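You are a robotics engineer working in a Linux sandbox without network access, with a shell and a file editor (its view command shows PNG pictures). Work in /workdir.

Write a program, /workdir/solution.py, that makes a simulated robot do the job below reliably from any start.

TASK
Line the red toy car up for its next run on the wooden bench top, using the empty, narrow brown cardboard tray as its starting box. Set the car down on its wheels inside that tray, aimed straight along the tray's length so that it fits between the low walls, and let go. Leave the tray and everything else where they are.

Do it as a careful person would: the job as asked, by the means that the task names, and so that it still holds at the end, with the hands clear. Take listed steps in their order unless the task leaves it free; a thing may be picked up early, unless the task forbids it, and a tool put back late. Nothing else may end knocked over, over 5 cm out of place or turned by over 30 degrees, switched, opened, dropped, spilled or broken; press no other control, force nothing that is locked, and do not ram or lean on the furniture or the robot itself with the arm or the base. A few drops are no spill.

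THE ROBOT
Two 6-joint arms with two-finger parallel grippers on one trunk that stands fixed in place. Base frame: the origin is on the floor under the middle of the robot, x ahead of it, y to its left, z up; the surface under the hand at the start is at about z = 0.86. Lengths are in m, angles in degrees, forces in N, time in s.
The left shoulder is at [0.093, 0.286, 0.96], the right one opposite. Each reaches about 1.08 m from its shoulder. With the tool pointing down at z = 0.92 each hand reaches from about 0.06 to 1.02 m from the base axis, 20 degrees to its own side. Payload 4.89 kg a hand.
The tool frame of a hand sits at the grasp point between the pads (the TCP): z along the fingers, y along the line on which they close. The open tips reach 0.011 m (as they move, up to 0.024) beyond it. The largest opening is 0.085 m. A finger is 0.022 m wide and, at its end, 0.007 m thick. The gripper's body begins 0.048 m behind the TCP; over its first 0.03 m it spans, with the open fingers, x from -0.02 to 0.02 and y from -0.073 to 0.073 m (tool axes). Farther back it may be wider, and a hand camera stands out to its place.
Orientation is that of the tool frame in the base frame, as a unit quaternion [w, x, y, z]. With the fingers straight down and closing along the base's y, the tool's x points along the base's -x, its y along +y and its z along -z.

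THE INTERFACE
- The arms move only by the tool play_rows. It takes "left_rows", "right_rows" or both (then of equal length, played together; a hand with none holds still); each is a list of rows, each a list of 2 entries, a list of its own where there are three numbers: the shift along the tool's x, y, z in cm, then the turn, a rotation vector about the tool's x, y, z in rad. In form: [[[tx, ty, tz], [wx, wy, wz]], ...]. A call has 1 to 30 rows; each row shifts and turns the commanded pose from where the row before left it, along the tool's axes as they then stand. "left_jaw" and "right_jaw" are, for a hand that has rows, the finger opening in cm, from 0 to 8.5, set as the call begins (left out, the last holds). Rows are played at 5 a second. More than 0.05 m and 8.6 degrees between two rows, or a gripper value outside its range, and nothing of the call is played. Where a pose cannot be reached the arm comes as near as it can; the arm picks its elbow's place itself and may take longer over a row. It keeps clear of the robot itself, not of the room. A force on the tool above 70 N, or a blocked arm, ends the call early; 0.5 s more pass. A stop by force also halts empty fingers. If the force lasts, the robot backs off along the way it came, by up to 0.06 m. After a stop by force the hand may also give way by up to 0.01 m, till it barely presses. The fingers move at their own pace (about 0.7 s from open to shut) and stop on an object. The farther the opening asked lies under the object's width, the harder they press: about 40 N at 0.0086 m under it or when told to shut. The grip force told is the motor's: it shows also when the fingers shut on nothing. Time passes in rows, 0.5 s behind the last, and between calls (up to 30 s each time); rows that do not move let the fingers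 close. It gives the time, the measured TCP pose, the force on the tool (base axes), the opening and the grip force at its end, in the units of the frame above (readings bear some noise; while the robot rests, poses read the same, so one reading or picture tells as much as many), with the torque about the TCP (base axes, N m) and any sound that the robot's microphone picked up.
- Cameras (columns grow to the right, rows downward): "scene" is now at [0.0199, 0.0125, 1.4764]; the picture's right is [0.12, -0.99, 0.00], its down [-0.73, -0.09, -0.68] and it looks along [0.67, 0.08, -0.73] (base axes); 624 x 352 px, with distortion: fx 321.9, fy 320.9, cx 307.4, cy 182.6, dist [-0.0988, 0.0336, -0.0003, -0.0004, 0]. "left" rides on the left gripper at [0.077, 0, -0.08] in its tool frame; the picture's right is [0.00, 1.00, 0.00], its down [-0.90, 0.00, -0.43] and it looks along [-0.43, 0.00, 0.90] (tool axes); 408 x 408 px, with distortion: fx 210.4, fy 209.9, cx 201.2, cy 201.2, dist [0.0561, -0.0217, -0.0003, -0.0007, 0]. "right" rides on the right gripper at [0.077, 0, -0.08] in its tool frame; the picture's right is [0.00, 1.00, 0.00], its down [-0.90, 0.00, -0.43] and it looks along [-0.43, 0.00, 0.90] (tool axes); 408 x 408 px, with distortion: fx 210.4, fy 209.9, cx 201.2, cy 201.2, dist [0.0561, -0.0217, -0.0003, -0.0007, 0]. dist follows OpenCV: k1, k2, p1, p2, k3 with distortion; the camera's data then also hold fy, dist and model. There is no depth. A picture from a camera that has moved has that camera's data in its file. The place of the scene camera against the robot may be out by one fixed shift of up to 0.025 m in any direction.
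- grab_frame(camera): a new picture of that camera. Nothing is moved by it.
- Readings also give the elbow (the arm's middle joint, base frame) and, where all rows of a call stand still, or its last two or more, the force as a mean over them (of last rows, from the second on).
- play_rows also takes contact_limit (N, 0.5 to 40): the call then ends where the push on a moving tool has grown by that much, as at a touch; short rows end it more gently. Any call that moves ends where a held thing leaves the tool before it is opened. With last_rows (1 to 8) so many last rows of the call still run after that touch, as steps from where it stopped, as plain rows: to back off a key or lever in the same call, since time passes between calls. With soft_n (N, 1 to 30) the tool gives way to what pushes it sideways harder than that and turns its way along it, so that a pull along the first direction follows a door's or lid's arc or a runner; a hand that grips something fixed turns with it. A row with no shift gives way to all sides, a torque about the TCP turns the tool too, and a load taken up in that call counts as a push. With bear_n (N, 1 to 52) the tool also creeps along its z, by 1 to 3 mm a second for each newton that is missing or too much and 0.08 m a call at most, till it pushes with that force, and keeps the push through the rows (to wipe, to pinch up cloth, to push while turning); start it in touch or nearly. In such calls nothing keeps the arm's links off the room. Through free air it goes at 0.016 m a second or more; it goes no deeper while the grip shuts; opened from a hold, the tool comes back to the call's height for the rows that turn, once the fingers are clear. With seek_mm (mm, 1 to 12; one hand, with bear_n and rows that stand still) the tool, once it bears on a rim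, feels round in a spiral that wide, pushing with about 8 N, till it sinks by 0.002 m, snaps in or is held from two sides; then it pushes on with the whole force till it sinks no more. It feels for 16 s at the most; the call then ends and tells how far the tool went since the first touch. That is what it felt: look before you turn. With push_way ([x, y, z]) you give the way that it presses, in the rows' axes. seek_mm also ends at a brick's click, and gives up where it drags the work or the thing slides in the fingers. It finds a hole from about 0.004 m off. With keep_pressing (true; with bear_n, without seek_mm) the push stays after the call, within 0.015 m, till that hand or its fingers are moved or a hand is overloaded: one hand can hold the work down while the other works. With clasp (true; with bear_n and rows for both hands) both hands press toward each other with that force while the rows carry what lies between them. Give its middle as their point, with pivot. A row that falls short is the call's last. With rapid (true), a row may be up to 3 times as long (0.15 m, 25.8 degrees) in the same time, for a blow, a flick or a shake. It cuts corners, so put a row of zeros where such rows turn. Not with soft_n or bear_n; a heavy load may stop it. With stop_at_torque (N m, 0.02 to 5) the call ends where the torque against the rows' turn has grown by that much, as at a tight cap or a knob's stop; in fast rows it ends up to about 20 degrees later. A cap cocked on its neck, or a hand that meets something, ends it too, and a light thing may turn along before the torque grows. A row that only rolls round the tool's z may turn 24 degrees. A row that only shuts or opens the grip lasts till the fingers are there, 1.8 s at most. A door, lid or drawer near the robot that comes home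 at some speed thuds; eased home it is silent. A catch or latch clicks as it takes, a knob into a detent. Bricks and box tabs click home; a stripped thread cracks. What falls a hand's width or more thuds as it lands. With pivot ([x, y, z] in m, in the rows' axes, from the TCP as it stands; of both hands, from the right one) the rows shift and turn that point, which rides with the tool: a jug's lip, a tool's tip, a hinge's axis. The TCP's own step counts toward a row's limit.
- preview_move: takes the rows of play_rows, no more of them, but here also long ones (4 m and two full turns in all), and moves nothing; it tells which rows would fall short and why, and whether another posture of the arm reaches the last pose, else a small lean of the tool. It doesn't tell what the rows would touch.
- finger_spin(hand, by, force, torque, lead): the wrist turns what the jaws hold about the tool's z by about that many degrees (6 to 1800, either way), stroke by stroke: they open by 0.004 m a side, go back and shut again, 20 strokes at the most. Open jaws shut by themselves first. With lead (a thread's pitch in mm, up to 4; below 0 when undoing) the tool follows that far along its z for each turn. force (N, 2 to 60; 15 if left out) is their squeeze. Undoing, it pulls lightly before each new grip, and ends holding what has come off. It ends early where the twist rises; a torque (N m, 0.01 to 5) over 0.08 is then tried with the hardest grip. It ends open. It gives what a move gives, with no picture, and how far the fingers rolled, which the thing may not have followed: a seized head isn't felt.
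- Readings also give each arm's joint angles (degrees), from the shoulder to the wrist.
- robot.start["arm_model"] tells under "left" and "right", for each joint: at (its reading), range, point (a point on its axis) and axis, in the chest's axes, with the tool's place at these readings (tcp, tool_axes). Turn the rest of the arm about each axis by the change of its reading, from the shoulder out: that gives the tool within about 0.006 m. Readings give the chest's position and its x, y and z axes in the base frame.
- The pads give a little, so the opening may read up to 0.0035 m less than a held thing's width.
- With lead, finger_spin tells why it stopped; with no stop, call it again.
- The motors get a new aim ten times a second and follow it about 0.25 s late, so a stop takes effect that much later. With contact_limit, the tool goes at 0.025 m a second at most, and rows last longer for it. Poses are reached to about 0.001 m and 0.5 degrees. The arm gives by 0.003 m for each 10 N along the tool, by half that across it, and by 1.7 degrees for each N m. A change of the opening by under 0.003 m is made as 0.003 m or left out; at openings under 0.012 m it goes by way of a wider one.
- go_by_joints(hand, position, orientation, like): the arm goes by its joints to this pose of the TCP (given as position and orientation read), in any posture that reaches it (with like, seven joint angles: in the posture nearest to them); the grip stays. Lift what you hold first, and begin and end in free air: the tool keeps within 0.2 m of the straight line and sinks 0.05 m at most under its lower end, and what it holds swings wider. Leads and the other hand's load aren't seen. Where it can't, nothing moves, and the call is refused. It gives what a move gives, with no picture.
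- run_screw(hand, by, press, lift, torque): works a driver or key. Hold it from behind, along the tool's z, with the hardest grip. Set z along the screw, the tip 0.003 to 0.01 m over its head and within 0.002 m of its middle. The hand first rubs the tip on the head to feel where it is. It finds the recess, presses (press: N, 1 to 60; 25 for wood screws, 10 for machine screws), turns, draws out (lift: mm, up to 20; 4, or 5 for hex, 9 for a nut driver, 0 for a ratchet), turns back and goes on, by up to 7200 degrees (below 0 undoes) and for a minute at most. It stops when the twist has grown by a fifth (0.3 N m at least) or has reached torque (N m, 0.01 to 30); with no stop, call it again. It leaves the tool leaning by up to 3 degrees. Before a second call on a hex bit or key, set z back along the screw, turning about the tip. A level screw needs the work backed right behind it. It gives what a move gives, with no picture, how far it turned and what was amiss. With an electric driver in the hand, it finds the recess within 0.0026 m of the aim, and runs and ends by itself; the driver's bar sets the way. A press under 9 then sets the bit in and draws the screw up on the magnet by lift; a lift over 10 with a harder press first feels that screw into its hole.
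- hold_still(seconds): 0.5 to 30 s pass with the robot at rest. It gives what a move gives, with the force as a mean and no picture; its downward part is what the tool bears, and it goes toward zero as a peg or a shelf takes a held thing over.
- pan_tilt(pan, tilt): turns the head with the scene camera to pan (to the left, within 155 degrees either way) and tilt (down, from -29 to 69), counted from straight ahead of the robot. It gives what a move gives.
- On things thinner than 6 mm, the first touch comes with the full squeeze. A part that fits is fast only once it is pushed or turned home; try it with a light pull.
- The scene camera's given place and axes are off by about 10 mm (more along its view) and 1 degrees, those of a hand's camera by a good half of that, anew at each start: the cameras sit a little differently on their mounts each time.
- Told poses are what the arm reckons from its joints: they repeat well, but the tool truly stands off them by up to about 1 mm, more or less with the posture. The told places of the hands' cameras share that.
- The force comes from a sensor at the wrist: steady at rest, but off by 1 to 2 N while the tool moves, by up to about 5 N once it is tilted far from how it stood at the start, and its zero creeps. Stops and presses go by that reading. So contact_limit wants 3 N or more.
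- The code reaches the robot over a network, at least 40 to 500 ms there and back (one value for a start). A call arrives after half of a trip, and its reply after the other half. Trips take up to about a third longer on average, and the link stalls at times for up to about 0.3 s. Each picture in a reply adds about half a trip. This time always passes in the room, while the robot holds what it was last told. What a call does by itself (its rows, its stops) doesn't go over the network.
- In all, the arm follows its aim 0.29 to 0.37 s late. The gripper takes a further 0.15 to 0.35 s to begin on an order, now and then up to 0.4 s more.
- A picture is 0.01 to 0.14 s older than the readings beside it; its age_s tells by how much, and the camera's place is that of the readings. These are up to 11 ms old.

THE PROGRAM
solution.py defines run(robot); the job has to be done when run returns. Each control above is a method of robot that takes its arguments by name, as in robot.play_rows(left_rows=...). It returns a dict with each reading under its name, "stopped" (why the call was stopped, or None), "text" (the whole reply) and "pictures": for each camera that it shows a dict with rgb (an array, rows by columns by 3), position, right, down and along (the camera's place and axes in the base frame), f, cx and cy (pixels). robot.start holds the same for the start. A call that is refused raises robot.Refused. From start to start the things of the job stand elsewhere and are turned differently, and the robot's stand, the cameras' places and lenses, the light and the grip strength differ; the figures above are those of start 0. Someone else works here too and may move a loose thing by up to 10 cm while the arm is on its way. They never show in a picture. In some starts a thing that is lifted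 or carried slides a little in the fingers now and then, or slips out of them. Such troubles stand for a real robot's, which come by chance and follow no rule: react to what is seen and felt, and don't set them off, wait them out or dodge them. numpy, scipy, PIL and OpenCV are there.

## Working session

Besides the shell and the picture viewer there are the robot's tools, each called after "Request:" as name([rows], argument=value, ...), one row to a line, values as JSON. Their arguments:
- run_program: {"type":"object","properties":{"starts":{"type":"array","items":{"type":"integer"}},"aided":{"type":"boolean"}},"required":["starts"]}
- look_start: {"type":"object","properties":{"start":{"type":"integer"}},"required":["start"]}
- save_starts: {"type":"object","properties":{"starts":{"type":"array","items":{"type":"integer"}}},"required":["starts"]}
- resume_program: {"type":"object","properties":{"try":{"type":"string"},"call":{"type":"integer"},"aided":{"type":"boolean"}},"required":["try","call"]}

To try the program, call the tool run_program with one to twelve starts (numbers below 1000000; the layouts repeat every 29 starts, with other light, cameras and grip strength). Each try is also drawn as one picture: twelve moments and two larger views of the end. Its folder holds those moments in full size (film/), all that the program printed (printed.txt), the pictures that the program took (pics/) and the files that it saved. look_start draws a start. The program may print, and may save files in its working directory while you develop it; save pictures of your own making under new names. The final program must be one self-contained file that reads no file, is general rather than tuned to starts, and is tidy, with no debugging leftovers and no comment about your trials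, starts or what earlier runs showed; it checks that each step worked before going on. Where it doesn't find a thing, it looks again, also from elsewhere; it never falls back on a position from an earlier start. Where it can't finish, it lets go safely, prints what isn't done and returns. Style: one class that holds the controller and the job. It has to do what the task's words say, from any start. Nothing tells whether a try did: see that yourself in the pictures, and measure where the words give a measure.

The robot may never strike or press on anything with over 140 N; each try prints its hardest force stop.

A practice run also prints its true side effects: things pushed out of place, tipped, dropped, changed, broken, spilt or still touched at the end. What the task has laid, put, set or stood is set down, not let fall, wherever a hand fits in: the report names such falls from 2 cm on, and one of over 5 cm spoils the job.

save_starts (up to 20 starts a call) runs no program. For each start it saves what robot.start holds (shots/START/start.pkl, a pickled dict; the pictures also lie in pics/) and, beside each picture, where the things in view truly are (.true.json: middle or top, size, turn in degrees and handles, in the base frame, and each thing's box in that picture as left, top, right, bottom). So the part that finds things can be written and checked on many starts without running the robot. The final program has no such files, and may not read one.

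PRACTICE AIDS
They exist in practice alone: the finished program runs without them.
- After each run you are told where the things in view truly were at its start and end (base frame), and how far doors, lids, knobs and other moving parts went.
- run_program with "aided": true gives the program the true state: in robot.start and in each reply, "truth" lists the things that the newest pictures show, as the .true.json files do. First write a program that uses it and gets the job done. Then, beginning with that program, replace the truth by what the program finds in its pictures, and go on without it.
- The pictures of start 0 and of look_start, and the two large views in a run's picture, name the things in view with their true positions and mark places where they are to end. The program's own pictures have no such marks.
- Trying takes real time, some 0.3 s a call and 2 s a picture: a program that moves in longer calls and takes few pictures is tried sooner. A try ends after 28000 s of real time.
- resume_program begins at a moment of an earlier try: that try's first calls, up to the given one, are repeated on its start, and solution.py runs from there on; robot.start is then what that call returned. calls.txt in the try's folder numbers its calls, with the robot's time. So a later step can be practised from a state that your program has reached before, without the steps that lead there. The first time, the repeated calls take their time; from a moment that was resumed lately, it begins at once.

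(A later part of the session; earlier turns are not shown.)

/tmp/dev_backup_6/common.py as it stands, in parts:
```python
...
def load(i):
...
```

Request:
run_program(starts=[213,214,215,216,217,218,219,220,221,222])

```text
start 213: the program ran to its end; ended at 60 s after 42 calls; force stops 0; side effects: none; picture: runs/027_start213/film.png
truly, at the start (base frame, m): toy car middle [0.798, 0.001, 0.891], turned 48.0 degrees; egg tray top [0.668, 0.231, 0.864], turned -172.0 degrees; sponge middle [0.575, -0.165, 0.876]; egg tray middle [0.668, 0.231, 0.871], turned -172.0 degrees; egg boiler start button middle [0.718, -0.149, 0.894], slid to -0.0 (shut 0.0, open 0.002); egg boiler lid middle [0.778, -0.227, 0.974], turned to -0.0 degrees (shut 0.0, open 105.0); rubber duck middle [0.594, 0.028, 0.898], turned 135.0 degrees; egg boiler middle [0.778, -0.226, 0.897], turned -135.0 degrees; egg boiler plug middle [0.864, -0.454, 1.03], turned -135.0 degrees
truly, at the end (base frame, m): toy car middle [0.668, 0.231, 0.895], turned 7.0 degrees; sponge middle [0.575, -0.165, 0.876]
truly, parts that move: egg boiler start button slides from 0 (shut) to 2 (open) mm: -0 at the start, -0 to -0 on the way, -0 at the end; egg boiler lid turns from 0 (shut) to 105 (open) degrees: -0 at the start, -0 to -0 on the way, -0 at the end; right bench top drawer slides from 0 (shut) to 520 (open) mm: 0 at the start, 0 to 0 on the way, 0 at the end
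Done: the car stands on its wheels in the tray, along its length.

start 214: the program ran to its end; ended at 68 s after 44 calls; force stops 0; side effects: none; picture: runs/027_start214/film.png
truly, at the start (base frame, m): toy car middle [0.952, -0.098, 0.891], turned 169.0 degrees; egg tray top [0.858, 0.045, 0.864], turned -114.0 degrees; sponge middle [0.61, -0.2, 0.876]; egg boiler lid middle [0.813, -0.262, 0.974], turned to -0.0 degrees (shut 0.0, open 105.0); egg boiler start button middle [0.753, -0.185, 0.894], slid to -0.0 (shut 0.0, open 0.002); egg boiler middle [0.813, -0.262, 0.897], turned -135.0 degrees; rubber duck middle [0.699, -0.077, 0.898], turned 135.0 degrees; egg boiler plug middle [0.899, -0.489, 1.03], turned -135.0 degrees; egg boiler cord middle [0.89, -0.44, 0.899]
truly, at the end (base frame, m): toy car middle [0.858, 0.046, 0.895], turned -114.0 degrees; egg tray top [0.858, 0.045, 0.864], turned -114.0 degrees; sponge middle [0.61, -0.2, 0.876]
truly, parts that move: egg boiler lid turns from 0 (shut) to 105 (open) degrees: -0 at the start, -0 to -0 on the way, -0 at the end; egg boiler start button slides from 0 (shut) to 2 (open) mm: -0 at the start, -0 to -0 on the way, -0 at the end; right bench top drawer slides from 0 (shut) to 520 (open) mm: 0 at the start, 0 to 0 on the way, 0 at the end
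Done: the car stands on its wheels in the tray, along its length.

start 215: the program ran to its end; ended at 75 s after 45 calls; force stops 0; side effects: none; picture: runs/027_start215/film.png
truly, at the start (base frame, m): toy car middle [0.937, -0.021, 0.891], turned -144.0 degrees; egg tray top [0.859, 0.118, 0.864], turned 78.0 degrees; sponge middle [0.61, -0.2, 0.876]; rubber duck middle [0.687, -0.064, 0.898], turned 135.0 degrees; egg boiler start button middle [0.753, -0.185, 0.894], slid to -0.0 (shut 0.0, open 0.002); egg boiler lid middle [0.813, -0.262, 0.974], turned to -0.0 degrees (shut 0.0, open 105.0); egg boiler middle [0.813, -0.262, 0.897], turned -135.0 degrees; egg tray middle [0.859, 0.118, 0.871], turned 78.0 degrees; right bench top drawer middle [0.727, -0.083, 0.704], slid to 0.0 (shut 0.0, open 0.52)
truly, at the end (base frame, m): toy car middle [0.86, 0.12, 0.895], turned -102.0 degrees; egg tray top [0.859, 0.118, 0.864], turned 78.0 degrees; sponge middle [0.61, -0.2, 0.876]
truly, parts that move: egg boiler start button slides from 0 (shut) to 2 (open) mm: -0 at the start, -0 to -0 on the way, -0 at the end; egg boiler lid turns from 0 (shut) to 105 (open) degrees: -0 at the start, -0 to -0 on the way, -0 at the end; right bench top drawer slides from 0 (shut) to 520 (open) mm: 0 at the start, 0 to 0 on the way, 0 at the end; buckwheat dispenser crank turns from 0 (shut) to 360 (open) degrees: 0 at the start, 0 to 0 on the way, 0 at the end
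Done: the car stands on its wheels in the tray, along its length.

start 216: the program ran to its end; ended at 82 s after 46 calls; force stops 0; side effects: none; picture: runs/027_start216/film.png
truly, at the start (base frame, m): toy car middle [0.759, 0.096, 0.891], turned -50.0 degrees; egg tray top [0.707, 0.255, 0.864], turned -135.0 degrees; rubber duck middle [0.523, 0.099, 0.898], turned 135.0 degrees; sponge middle [0.575, -0.165, 0.876]; egg boiler start button middle [0.718, -0.149, 0.894], slid to -0.0 (shut 0.0, open 0.002); egg tray middle [0.707, 0.255, 0.871], turned -135.0 degrees; egg boiler lid middle [0.778, -0.227, 0.974], turned to -0.0 degrees (shut 0.0, open 105.0)
truly, at the end (base frame, m): toy car middle [0.707, 0.256, 0.895], turned -134.0 degrees; sponge middle [0.575, -0.165, 0.876]
truly, parts that move: egg boiler start button slides from 0 (shut) to 2 (open) mm: -0 at the start, -0 to -0 on the way, -0 at the end; egg boiler lid turns from 0 (shut) to 105 (open) degrees: -0 at the start, -0 to -0 on the way, -0 at the end; right bench top drawer slides from 0 (shut) to 520 (open) mm: 0 at the start, 0 to 0 on the way, 0 at the end
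Done: the car stands on its wheels in the tray, along its length.

start 217: the program ran to its end; ended at 79 s after 47 calls; force stops 0; side effects: none; picture: runs/027_start217/film.png
truly, at the start (base frame, m): toy car middle [0.902, -0.073, 0.891], turned -57.0 degrees; egg tray top [0.795, 0.121, 0.864], turned 78.0 degrees; sponge middle [0.646, -0.235, 0.876]; egg boiler lid middle [0.849, -0.297, 0.974], turned to -0.0 degrees (shut 0.0, open 105.0); egg boiler start button middle [0.788, -0.22, 0.894], slid to -0.0 (shut 0.0, open 0.002); rubber duck middle [0.719, -0.097, 0.898], turned 135.0 degrees; egg boiler middle [0.849, -0.297, 0.897], turned -135.0 degrees; egg boiler plug middle [0.935, -0.524, 1.03], turned -135.0 degrees; egg boiler cord middle [0.925, -0.476, 0.899]; right bench top drawer middle [0.762, -0.119, 0.704], slid to 0.0 (shut 0.0, open 0.52)
truly, at the end (base frame, m): toy car middle [0.796, 0.124, 0.895], turned -101.0 degrees; egg tray top [0.795, 0.121, 0.864], turned 78.0 degrees; sponge middle [0.646, -0.235, 0.876]
truly, parts that move: egg boiler lid turns from 0 (shut) to 105 (open) degrees: -0 at the start, -0 to -0 on the way, -0 at the end; egg boiler start button slides from 0 (shut) to 2 (open) mm: -0 at the start, -0 to -0 on the way, -0 at the end; right bench top drawer slides from 0 (shut) to 520 (open) mm: 0 at the start, 0 to 0 on the way, 0 at the end
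Done: the car stands on its wheels in the tray, along its length.

start 218: the program ran to its end; ended at 77 s after 42 calls; force stops 0; side effects: none; picture: runs/027_start218/film.png
truly, at the start (base frame, m): toy car middle [0.974, -0.098, 0.891], turned -106.0 degrees; egg tray top [0.828, 0.155, 0.864], turned -110.0 degrees; sponge middle [0.61, -0.2, 0.876]; egg boiler lid middle [0.813, -0.262, 0.974], turned to -0.0 degrees (shut 0.0, open 105.0); rubber duck middle [0.627, -0.005, 0.898], turned 135.0 degrees; egg boiler start button middle [0.753, -0.185, 0.894], slid to -0.0 (shut 0.0, open 0.002); egg boiler middle [0.813, -0.262, 0.897], turned -135.0 degrees; egg tray middle [0.828, 0.155, 0.871], turned -110.0 degrees
truly, at the end (base frame, m): toy car middle [0.829, 0.156, 0.895], turned -111.0 degrees; egg tray top [0.828, 0.155, 0.864], turned -110.0 degrees; sponge middle [0.61, -0.2, 0.876]
truly, parts that move: egg boiler lid turns from 0 (shut) to 105 (open) degrees: -0 at the start, -0 to -0 on the way, -0 at the end; egg boiler start button slides from 0 (shut) to 2 (open) mm: -0 at the start, -0 to -0 on the way, -0 at the end; buckwheat dispenser crank turns from 0 (shut) to 360 (open) degrees: 0 at the start, 0 to 0 on the way, 0 at the end; right bench top drawer slides from 0 (shut) to 520 (open) mm: 0 at the start, 0 to 0 on the way, 0 at the end
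Done: the car stands on its wheels in the tray, along its length.

start 219: the program ran to its end; ended at 60 s after 46 calls; force stops 0; side effects: none; picture: runs/027_start219/film.png
truly, at the start (base frame, m): toy car middle [0.892, 0.065, 0.891], turned 59.0 degrees; egg tray top [0.768, 0.209, 0.864], turned 7.0 degrees; sponge middle [0.646, -0.235, 0.876]; rubber duck middle [0.582, 0.04, 0.898], turned 135.0 degrees; egg tray middle [0.768, 0.209, 0.871], turned 7.0 degrees; egg boiler start button middle [0.788, -0.22, 0.894], slid to -0.0 (shut 0.0, open 0.002); egg boiler lid middle [0.849, -0.297, 0.974], turned to -0.0 degrees (shut 0.0, open 105.0)
truly, at the end (base frame, m): toy car middle [0.769, 0.209, 0.895], turned 8.0 degrees; sponge middle [0.646, -0.235, 0.876]
truly, parts that move: egg boiler start button slides from 0 (shut) to 2 (open) mm: -0 at the start, -0 to -0 on the way, -0 at the end; egg boiler lid turns from 0 (shut) to 105 (open) degrees: -0 at the start, -0 to -0 on the way, -0 at the end; right bench top drawer slides from 0 (shut) to 520 (open) mm: 0 at the start, 0 to 0 on the way, 0 at the end; buckwheat dispenser crank turns from 0 (shut) to 360 (open) degrees: 0 at the start, 0 to 0 on the way, 0 at the end
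Done: the car stands on its wheels in the tray, along its length.

start 220: the program ran to its end; ended at 82 s after 44 calls; force stops 0; side effects: none; picture: runs/027_start220/film.png
truly, at the start (base frame, m): toy car middle [0.798, -0.004, 0.891], turned 89.0 degrees; egg tray top [0.692, 0.187, 0.864], turned 53.0 degrees; sponge middle [0.575, -0.165, 0.876]; rubber duck middle [0.574, -0.034, 0.898], turned 135.0 degrees; egg boiler lid middle [0.778, -0.227, 0.974], turned to -0.0 degrees (shut 0.0, open 105.0); egg boiler start button middle [0.718, -0.149, 0.894], slid to -0.0 (shut 0.0, open 0.002); egg boiler middle [0.778, -0.226, 0.897], turned -135.0 degrees; egg tray middle [0.692, 0.187, 0.871], turned 53.0 degrees; egg boiler plug middle [0.864, -0.454, 1.03], turned -135.0 degrees
truly, at the end (base frame, m): toy car middle [0.693, 0.188, 0.895], turned 53.0 degrees; egg tray top [0.692, 0.187, 0.864], turned 54.0 degrees; sponge middle [0.575, -0.165, 0.876]
truly, parts that move: egg boiler lid turns from 0 (shut) to 105 (open) degrees: -0 at the start, -0 to -0 on the way, -0 at the end; egg boiler start button slides from 0 (shut) to 2 (open) mm: -0 at the start, -0 to -0 on the way, -0 at the end; right bench top drawer slides from 0 (shut) to 520 (open) mm: 0 at the start, 0 to 0 on the way, 0 at the end
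Done: the car stands on its wheels in the tray, along its length.

start 221: the program ran to its end; ended at 73 s after 45 calls; force stops 0; side effects: none; picture: runs/027_start221/film.png
truly, at the start (base frame, m): toy car middle [0.876, -0.037, 0.891], turned -23.0 degrees; egg tray top [0.754, 0.165, 0.864], turned -115.0 degrees; rubber duck middle [0.621, -0.058, 0.898], turned 135.0 degrees; sponge middle [0.61, -0.2, 0.876]; egg boiler start button middle [0.753, -0.185, 0.894], slid to -0.0 (shut 0.0, open 0.002); egg boiler lid middle [0.813, -0.262, 0.974], turned to -0.0 degrees (shut 0.0, open 105.0); egg boiler middle [0.813, -0.262, 0.897], turned -135.0 degrees; egg tray middle [0.754, 0.165, 0.871], turned -115.0 degrees
truly, at the end (base frame, m): toy car middle [0.753, 0.166, 0.895], turned 66.0 degrees; egg tray top [0.754, 0.165, 0.864], turned -115.0 degrees; sponge middle [0.61, -0.2, 0.876]
truly, parts that move: egg boiler start button slides from 0 (shut) to 2 (open) mm: -0 at the start, -0 to -0 on the way, -0 at the end; egg boiler lid turns from 0 (shut) to 105 (open) degrees: -0 at the start, -0 to -0 on the way, -0 at the end; right bench top drawer slides from 0 (shut) to 520 (open) mm: 0 at the start, 0 to 0 on the way, 0 at the end
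Done: the car stands on its wheels in the tray, along its length.

start 222: the program ran to its end; ended at 97 s after 65 calls; force stops 0; side effects: none; picture: runs/027_start222/film.png
truly, at the start (base frame, m): toy car middle [0.861, 0.121, 0.891], turned 52.0 degrees; egg tray top [0.737, 0.341, 0.864], turned -123.0 degrees; rubber duck middle [0.54, 0.153, 0.898], turned 135.0 degrees; sponge middle [0.61, -0.129, 0.876]; egg boiler start button middle [0.753, -0.114, 0.894], slid to -0.0 (shut 0.0, open 0.002); egg tray middle [0.737, 0.341, 0.871], turned -123.0 degrees; egg boiler lid middle [0.813, -0.191, 0.974], turned to -0.0 degrees (shut 0.0, open 105.0)
truly, at the end (base frame, m): toy car middle [0.737, 0.342, 0.895], turned 58.0 degrees; egg tray top [0.737, 0.341, 0.864], turned -123.0 degrees; rubber duck middle [0.54, 0.153, 0.898], turned 135.0 degrees
truly, parts that move: egg boiler start button slides from 0 (shut) to 2 (open) mm: -0 at the start, -0 to -0 on the way, -0 at the end; egg boiler lid turns from 0 (shut) to 105 (open) degrees: -0 at the start, -0 to -0 on the way, -0 at the end; buckwheat dispenser crank turns from 0 (shut) to 360 (open) degrees: 0 at the start, 0 to 0 on the way, 0 at the end; kitchen scale tare button slides from 0 (shut) to 2 (open) mm: -0 at the start, -0 to -0 on the way, -0 at the end; right bench top drawer slides from 0 (shut) to 520 (open) mm: 0 at the start, 0 to 0 on the way, 0 at the end
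Setback: stopped in row 4 (left hand): the held thing left the tool; the commanded pose is now the measured one
Done: the car stands on its wheels in the tray, along its length.
```

Request:
run_program(starts=[223,224,225,226,227,228,229,230,231])

```text
start 223: the program ran to its end; ended at 73 s after 51 calls; force stops 0; side effects: none; picture: runs/028_start223/film.png
truly, at the start (base frame, m): toy car middle [0.905, -0.088, 0.891], turned 149.0 degrees; egg tray top [0.768, 0.11, 0.864], turned -69.0 degrees; sponge middle [0.646, -0.235, 0.876]; egg boiler lid middle [0.849, -0.297, 0.974], turned to -0.0 degrees (shut 0.0, open 105.0); rubber duck middle [0.643, -0.107, 0.898], turned 135.0 degrees; egg boiler start button middle [0.788, -0.22, 0.894], slid to -0.0 (shut 0.0, open 0.002); egg tray middle [0.768, 0.11, 0.871], turned -69.0 degrees; egg boiler middle [0.849, -0.297, 0.897], turned -135.0 degrees
truly, at the end (base frame, m): toy car middle [0.768, 0.112, 0.895], turned 111.0 degrees; egg tray top [0.768, 0.11, 0.864], turned -69.0 degrees; sponge middle [0.646, -0.235, 0.876]
truly, parts that move: egg boiler lid turns from 0 (shut) to 105 (open) degrees: -0 at the start, -0 to -0 on the way, -0 at the end; egg boiler start button slides from 0 (shut) to 2 (open) mm: -0 at the start, -0 to -0 on the way, -0 at the end; right bench top drawer slides from 0 (shut) to 520 (open) mm: 0 at the start, 0 to 0 on the way, 0 at the end
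Done: the car stands on its wheels in the tray, along its length.

start 224: the program ran to its end; ended at 77 s after 42 calls; force stops 0; side effects: none; picture: runs/028_start224/film.png
truly, at the start (base frame, m): toy car middle [0.786, 0.099, 0.891], turned 83.0 degrees; egg tray top [0.689, 0.231, 0.864], turned -120.0 degrees; rubber duck middle [0.551, 0.071, 0.898], turned 135.0 degrees; sponge middle [0.61, -0.2, 0.876]; egg boiler start button middle [0.753, -0.185, 0.894], slid to -0.0 (shut 0.0, open 0.002); egg boiler lid middle [0.813, -0.262, 0.974], turned to -0.0 degrees (shut 0.0, open 105.0); egg tray middle [0.689, 0.231, 0.871], turned -120.0 degrees; egg boiler middle [0.813, -0.262, 0.897], turned -135.0 degrees; right bench top drawer middle [0.727, -0.083, 0.704], slid to 0.0 (shut 0.0, open 0.52)
truly, at the end (base frame, m): toy car middle [0.689, 0.232, 0.895], turned 60.0 degrees; egg tray top [0.689, 0.23, 0.864], turned -120.0 degrees; sponge middle [0.61, -0.2, 0.876]
truly, parts that move: egg boiler start button slides from 0 (shut) to 2 (open) mm: -0 at the start, -0 to -0 on the way, -0 at the end; egg boiler lid turns from 0 (shut) to 105 (open) degrees: -0 at the start, -0 to -0 on the way, -0 at the end; right bench top drawer slides from 0 (shut) to 520 (open) mm: 0 at the start, 0 to 0 on the way, 0 at the end
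Done: the car stands on its wheels in the tray, along its length.

start 225: the program ran to its end; ended at 179 s after 89 calls; force stops 0; side effects: none; picture: runs/028_start225/film.png
truly, at the start (base frame, m): toy car middle [0.938, -0.025, 0.891], turned -89.0 degrees; egg tray top [0.81, 0.16, 0.864], turned 144.0 degrees; sponge middle [0.61, -0.2, 0.876]; egg boiler lid middle [0.813, -0.262, 0.974], turned to -0.0 degrees (shut 0.0, open 105.0); rubber duck middle [0.691, -0.069, 0.898], turned 135.0 degrees; egg boiler start button middle [0.753, -0.185, 0.894], slid to -0.0 (shut 0.0, open 0.002); egg tray middle [0.81, 0.16, 0.871], turned 144.0 degrees; egg boiler middle [0.813, -0.262, 0.897], turned -135.0 degrees
truly, at the end (base frame, m): toy car middle [0.811, 0.159, 0.895], turned -36.0 degrees; egg tray top [0.81, 0.16, 0.864], turned 144.0 degrees; sponge middle [0.61, -0.2, 0.876]
truly, parts that move: egg boiler lid turns from 0 (shut) to 105 (open) degrees: -0 at the start, -0 to -0 on the way, -0 at the end; egg boiler start button slides from 0 (shut) to 2 (open) mm: -0 at the start, -0 to -0 on the way, -0 at the end; right bench top drawer slides from 0 (shut) to 520 (open) mm: 0 at the start, 0 to 0 on the way, 0 at the end; buckwheat dispenser crank turns from 0 (shut) to 360 (open) degrees: 0 at the start, 0 to 0 on the way, 0 at the end
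Setback: the car slipped out of the fingers
Setback: stopped in row 1 (left hand): the held thing left the tool; the commanded pose is now the measured one
Setback: the fingers met something on the way to the car
Done: the car stands on its wheels in the tray, along its length.

start 226: the program ran to its end; ended at 85 s after 42 calls; force stops 0; side effects: none; picture: runs/028_start226/film.png
truly, at the start (base frame, m): toy car middle [1.03, 0.076, 0.891], turned 177.0 degrees; egg tray top [0.89, 0.285, 0.864], turned 111.0 degrees; sponge middle [0.61, -0.2, 0.876]; egg boiler start button middle [0.753, -0.185, 0.894], slid to -0.0 (shut 0.0, open 0.002); egg boiler lid middle [0.813, -0.262, 0.974], turned to -0.0 degrees (shut 0.0, open 105.0); rubber duck middle [0.75, 0.071, 0.898], turned 135.0 degrees; egg boiler middle [0.813, -0.262, 0.897], turned -135.0 degrees; egg tray middle [0.89, 0.285, 0.871], turned 111.0 degrees; right bench top drawer middle [0.727, -0.083, 0.704], slid to 0.0 (shut 0.0, open 0.52)
truly, at the end (base frame, m): toy car middle [0.89, 0.286, 0.895], turned 111.0 degrees; egg tray top [0.89, 0.285, 0.864], turned 111.0 degrees; sponge middle [0.61, -0.2, 0.876]
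truly, parts that move: egg boiler start button slides from 0 (shut) to 2 (open) mm: -0 at the start, -0 to -0 on the way, -0 at the end; egg boiler lid turns from 0 (shut) to 105 (open) degrees: -0 at the start, -0 to -0 on the way, -0 at the end; right bench top drawer slides from 0 (shut) to 520 (open) mm: 0 at the start, 0 to 0 on the way, 0 at the end; buckwheat dispenser crank turns from 0 (shut) to 360 (open) degrees: 0 at the start, 0 to 0 on the way, 0 at the end
Done: the car stands on its wheels in the tray, along its length.

start 227: the program ran to its end; ended at 72 s after 43 calls; force stops 0; side effects: none; picture: runs/028_start227/film.png
truly, at the start (base frame, m): toy car middle [0.878, -0.057, 0.891], turned 152.0 degrees; egg tray top [0.757, 0.165, 0.864], turned -55.0 degrees; egg tray middle [0.757, 0.165, 0.871], turned -55.0 degrees; sponge middle [0.61, -0.2, 0.876]; rubber duck middle [0.622, 0.001, 0.898], turned 135.0 degrees; egg boiler start button middle [0.753, -0.185, 0.894], slid to -0.0 (shut 0.0, open 0.002); egg boiler lid middle [0.813, -0.262, 0.974], turned to -0.0 degrees (shut 0.0, open 105.0)
truly, at the end (base frame, m): toy car middle [0.757, 0.164, 0.895], turned 125.0 degrees; egg tray top [0.757, 0.165, 0.864], turned -55.0 degrees; sponge middle [0.61, -0.2, 0.876]
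truly, parts that move: egg boiler start button slides from 0 (shut) to 2 (open) mm: -0 at the start, -0 to -0 on the way, -0 at the end; egg boiler lid turns from 0 (shut) to 105 (open) degrees: -0 at the start, -0 to -0 on the way, -0 at the end; right bench top drawer slides from 0 (shut) to 520 (open) mm: 0 at the start, 0 to 0 on the way, 0 at the end
Done: the car stands on its wheels in the tray, along its length.

start 228: the program ran to its end; ended at 80 s after 48 calls; force stops 0; side effects: none; picture: runs/028_start228/film.png
truly, at the start (base frame, m): toy car middle [0.82, 0.059, 0.891], turned -180.0 degrees; egg tray top [0.726, 0.207, 0.864], turned -128.0 degrees; egg tray middle [0.726, 0.207, 0.871], turned -128.0 degrees; sponge middle [0.61, -0.2, 0.876]; rubber duck middle [0.581, 0.042, 0.898], turned 135.0 degrees; egg boiler start button middle [0.753, -0.185, 0.894], slid to -0.0 (shut 0.0, open 0.002); egg boiler lid middle [0.813, -0.262, 0.974], turned to -0.0 degrees (shut 0.0, open 105.0)
truly, at the end (base frame, m): toy car middle [0.724, 0.205, 0.895], turned -128.0 degrees; egg tray top [0.726, 0.207, 0.864], turned -128.0 degrees; sponge middle [0.61, -0.2, 0.876]
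truly, parts that move: egg boiler start button slides from 0 (shut) to 2 (open) mm: -0 at the start, -0 to -0 on the way, -0 at the end; egg boiler lid turns from 0 (shut) to 105 (open) degrees: -0 at the start, -0 to -0 on the way, -0 at the end; right bench top drawer slides from 0 (shut) to 520 (open) mm: 0 at the start, 0 to 0 on the way, 0 at the end; buckwheat dispenser crank turns from 0 (shut) to 360 (open) degrees: 0 at the start, 0 to 0 on the way, 0 at the end
Done: the car stands on its wheels in the tray, along its length.

start 229: the program ran to its end; ended at 139 s after 69 calls; force stops 0; side effects: none; picture: runs/028_start229/film.png
truly, at the start (base frame, m): toy car middle [0.937, -0.025, 0.891], turned 53.0 degrees; egg tray top [0.801, 0.203, 0.864], turned 160.0 degrees; sponge middle [0.61, -0.2, 0.876]; egg boiler lid middle [0.813, -0.262, 0.974], turned to -0.0 degrees (shut 0.0, open 105.0); egg boiler start button middle [0.753, -0.185, 0.894], slid to -0.0 (shut 0.0, open 0.002); rubber duck middle [0.624, -0.002, 0.898], turned 135.0 degrees; egg boiler middle [0.813, -0.262, 0.897], turned -135.0 degrees; egg boiler plug middle [0.899, -0.489, 1.03], turned -135.0 degrees; egg tray middle [0.801, 0.203, 0.871], turned 160.0 degrees
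truly, at the end (base frame, m): toy car middle [0.799, 0.203, 0.895], turned 160.0 degrees; sponge middle [0.61, -0.2, 0.876]
truly, parts that move: egg boiler lid turns from 0 (shut) to 105 (open) degrees: -0 at the start, -0 to -0 on the way, -0 at the end; egg boiler start button slides from 0 (shut) to 2 (open) mm: -0 at the start, -0 to -0 on the way, -0 at the end; right bench top drawer slides from 0 (shut) to 520 (open) mm: 0 at the start, 0 to 0 on the way, 0 at the end; buckwheat dispenser crank turns from 0 (shut) to 360 (open) degrees: 0 at the start, 0 to 0 on the way, 0 at the end
Setback: the car slid to the fingertips and has to be gripped anew
Done: the car stands on its wheels in the tray, along its length.

start 230: the program ran to its end; ended at 73 s after 44 calls; force stops 0; side effects: none; picture: runs/028_start230/film.png
truly, at the start (base frame, m): toy car middle [0.84, 0.057, 0.891], turned 58.0 degrees; egg tray top [0.733, 0.188, 0.864], turned -112.0 degrees; sponge middle [0.646, -0.235, 0.876]; rubber duck middle [0.597, 0.025, 0.898], turned 135.0 degrees; egg boiler start button middle [0.788, -0.22, 0.894], slid to -0.0 (shut 0.0, open 0.002); egg boiler lid middle [0.849, -0.297, 0.974], turned to -0.0 degrees (shut 0.0, open 105.0); egg tray middle [0.733, 0.188, 0.871], turned -112.0 degrees; egg boiler middle [0.849, -0.297, 0.897], turned -135.0 degrees
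truly, at the end (base frame, m): toy car middle [0.733, 0.188, 0.895], turned 68.0 degrees; egg tray top [0.733, 0.188, 0.864], turned -112.0 degrees; sponge middle [0.646, -0.235, 0.876]
truly, parts that move: egg boiler start button slides from 0 (shut) to 2 (open) mm: -0 at the start, -0 to -0 on the way, -0 at the end; egg boiler lid turns from 0 (shut) to 105 (open) degrees: -0 at the start, -0 to -0 on the way, -0 at the end; right bench top drawer slides from 0 (shut) to 520 (open) mm: 0 at the start, 0 to 0 on the way, 0 at the end
Done: the car stands on its wheels in the tray, along its length.

start 231: the program ran to its end; ended at 99 s after 49 calls; force stops 0; side effects: none; picture: runs/028_start231/film.png
truly, at the start (base frame, m): toy car middle [0.902, -0.055, 0.891], turned 102.0 degrees; egg tray top [0.757, 0.186, 0.864], turned 172.0 degrees; sponge middle [0.646, -0.235, 0.876]; rubber duck middle [0.602, 0.02, 0.898], turned 135.0 degrees; egg tray middle [0.757, 0.186, 0.871], turned 172.0 degrees; egg boiler start button middle [0.788, -0.22, 0.894], slid to -0.0 (shut 0.0, open 0.002); egg boiler lid middle [0.849, -0.297, 0.974], turned to -0.0 degrees (shut 0.0, open 105.0); egg boiler middle [0.849, -0.297, 0.897], turned -135.0 degrees
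truly, at the end (base frame, m): toy car middle [0.756, 0.186, 0.895], turned -8.0 degrees; sponge middle [0.646, -0.235, 0.876]
truly, parts that move: egg boiler start button slides from 0 (shut) to 2 (open) mm: -0 at the start, -0 to -0 on the way, -0 at the end; egg boiler lid turns from 0 (shut) to 105 (open) degrees: -0 at the start, -0 to -0 on the way, -0 at the end; right bench top drawer slides from 0 (shut) to 520 (open) mm: 0 at the start, 0 to 0 on the way, 0 at the end
Done: the car stands on its wheels in the tray, along its length.
```

```bash
cd /workdir && cmp solution.py runs/028_start231/solution.py && cmp solution.py runs/027_start213/solution.py && echo same; diff solution.py runs/026_start203/solution.py; grep -n -i "truth\|open(\|pickle\|start [0-9]\|trial\|debug" solution.py; python3 - <<'E'
import cv2,glob,json,numpy as np
fs=sorted(glob.glob('/workdir/runs/02[78]_start*'))
ims=[]
for f in fs:
    p=sorted(x for x in glob.glob(f+'/pics/*.png') if 'scene' not in x)[-1]
    im=cv2.resize(cv2.imread(p)[40:300,74:334],(190,190)); cv2.putText(im,f[-3:],(5,20),0,0.6,(0,255,0),2); ims.append(im)
while len(ims)%7: ims.append(ims[0]*0)
cv2.imwrite('/tmp/ends.png',np.vstack([np.hstack(ims[i:i+7]) for i in range(0,len(ims),7)]))
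ims=[]
for f in sorted(glob.glob('/workdir/runs/028_start225/pics/*.png')):
    if 'scene' in f or json.load(open(f[:-3]+'json'))['position'][2]>1.1: continue
    im=cv2.resize(cv2.imread(f)[60:380,44:364],(170,170)); cv2.putText(im,f.split('/')[-1][:3],(3,14),0,0.5,(0,255,0),1); ims.append(im)
while len(ims)%8: ims.append(ims[0]*0)
cv2.imwrite('/tmp/show.png',np.vstack([np.hstack(ims[i:i+8]) for i in range(0,len(ims),8)]))
E
```

```text
same
76c76
< ATTEMPTS = 12
---
> ATTEMPTS = 8
```

View /tmp/ends.png

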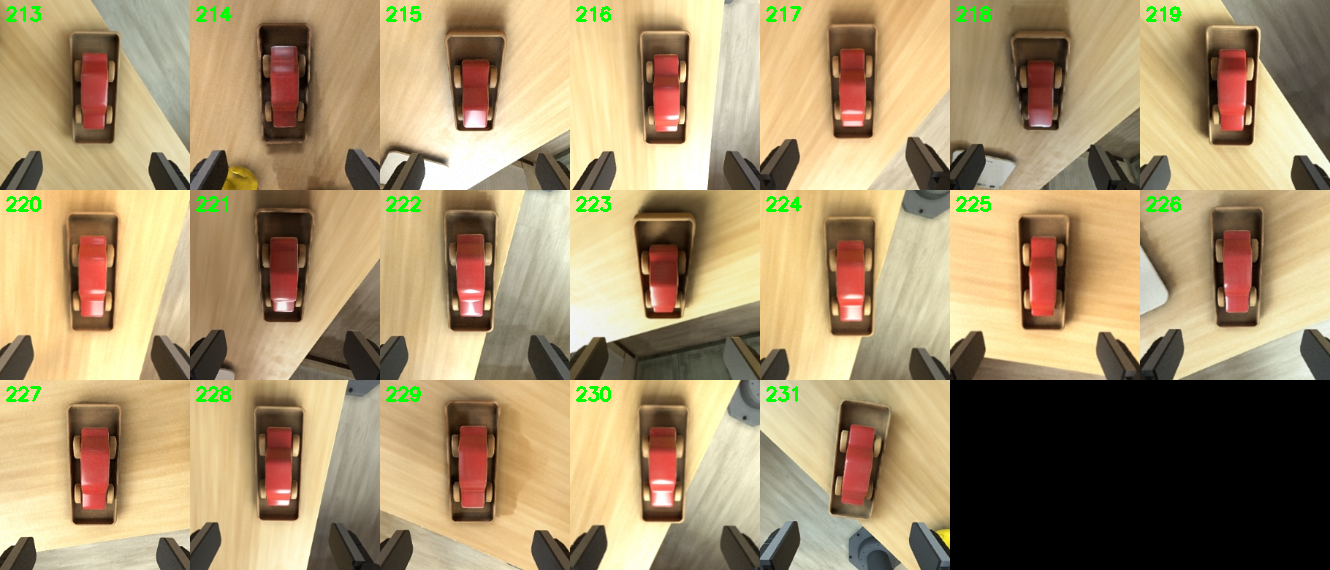

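View /tmp/show.png

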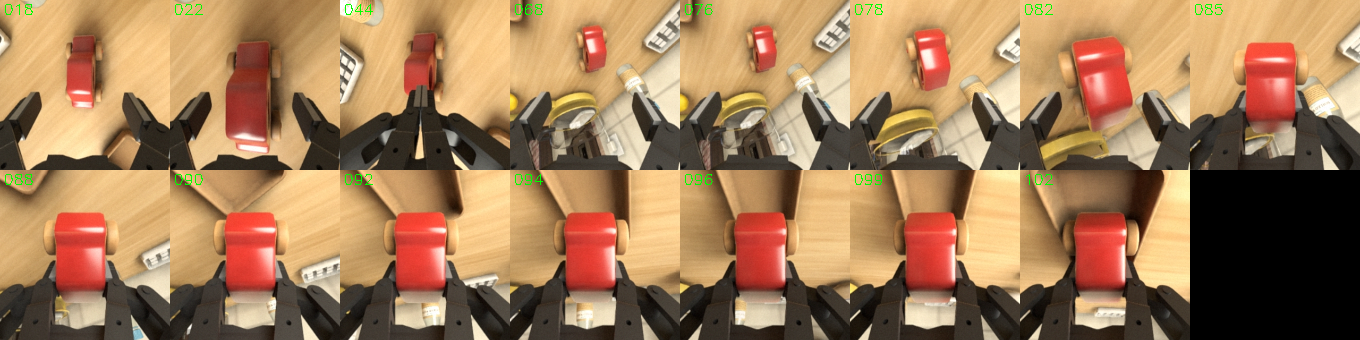

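```bash
cd /workdir && ls -la solution.py && python3 -m py_compile solution.py && echo compiled && grep -c '^class ' solution.py; grep -n -i -E 'truth|open\(|imwrite|pickle|\.save' solution.py; ls runs | tail -4; for f in $(find runs/027* runs/028* -name 'solution*.py' 2>/dev/null | head -4); do cmp $f solution.py && echo "same as $f"; done
```

```text
-rw-r--r-- 1 agent agent 59683 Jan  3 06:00 solution.py
compiled
1
028_start228
028_start229
028_start230
028_start231
same as runs/027_start213/solution.py
same as runs/027_start214/solution.py
same as runs/027_start215/solution.py
same as runs/027_start216/solution.py
```

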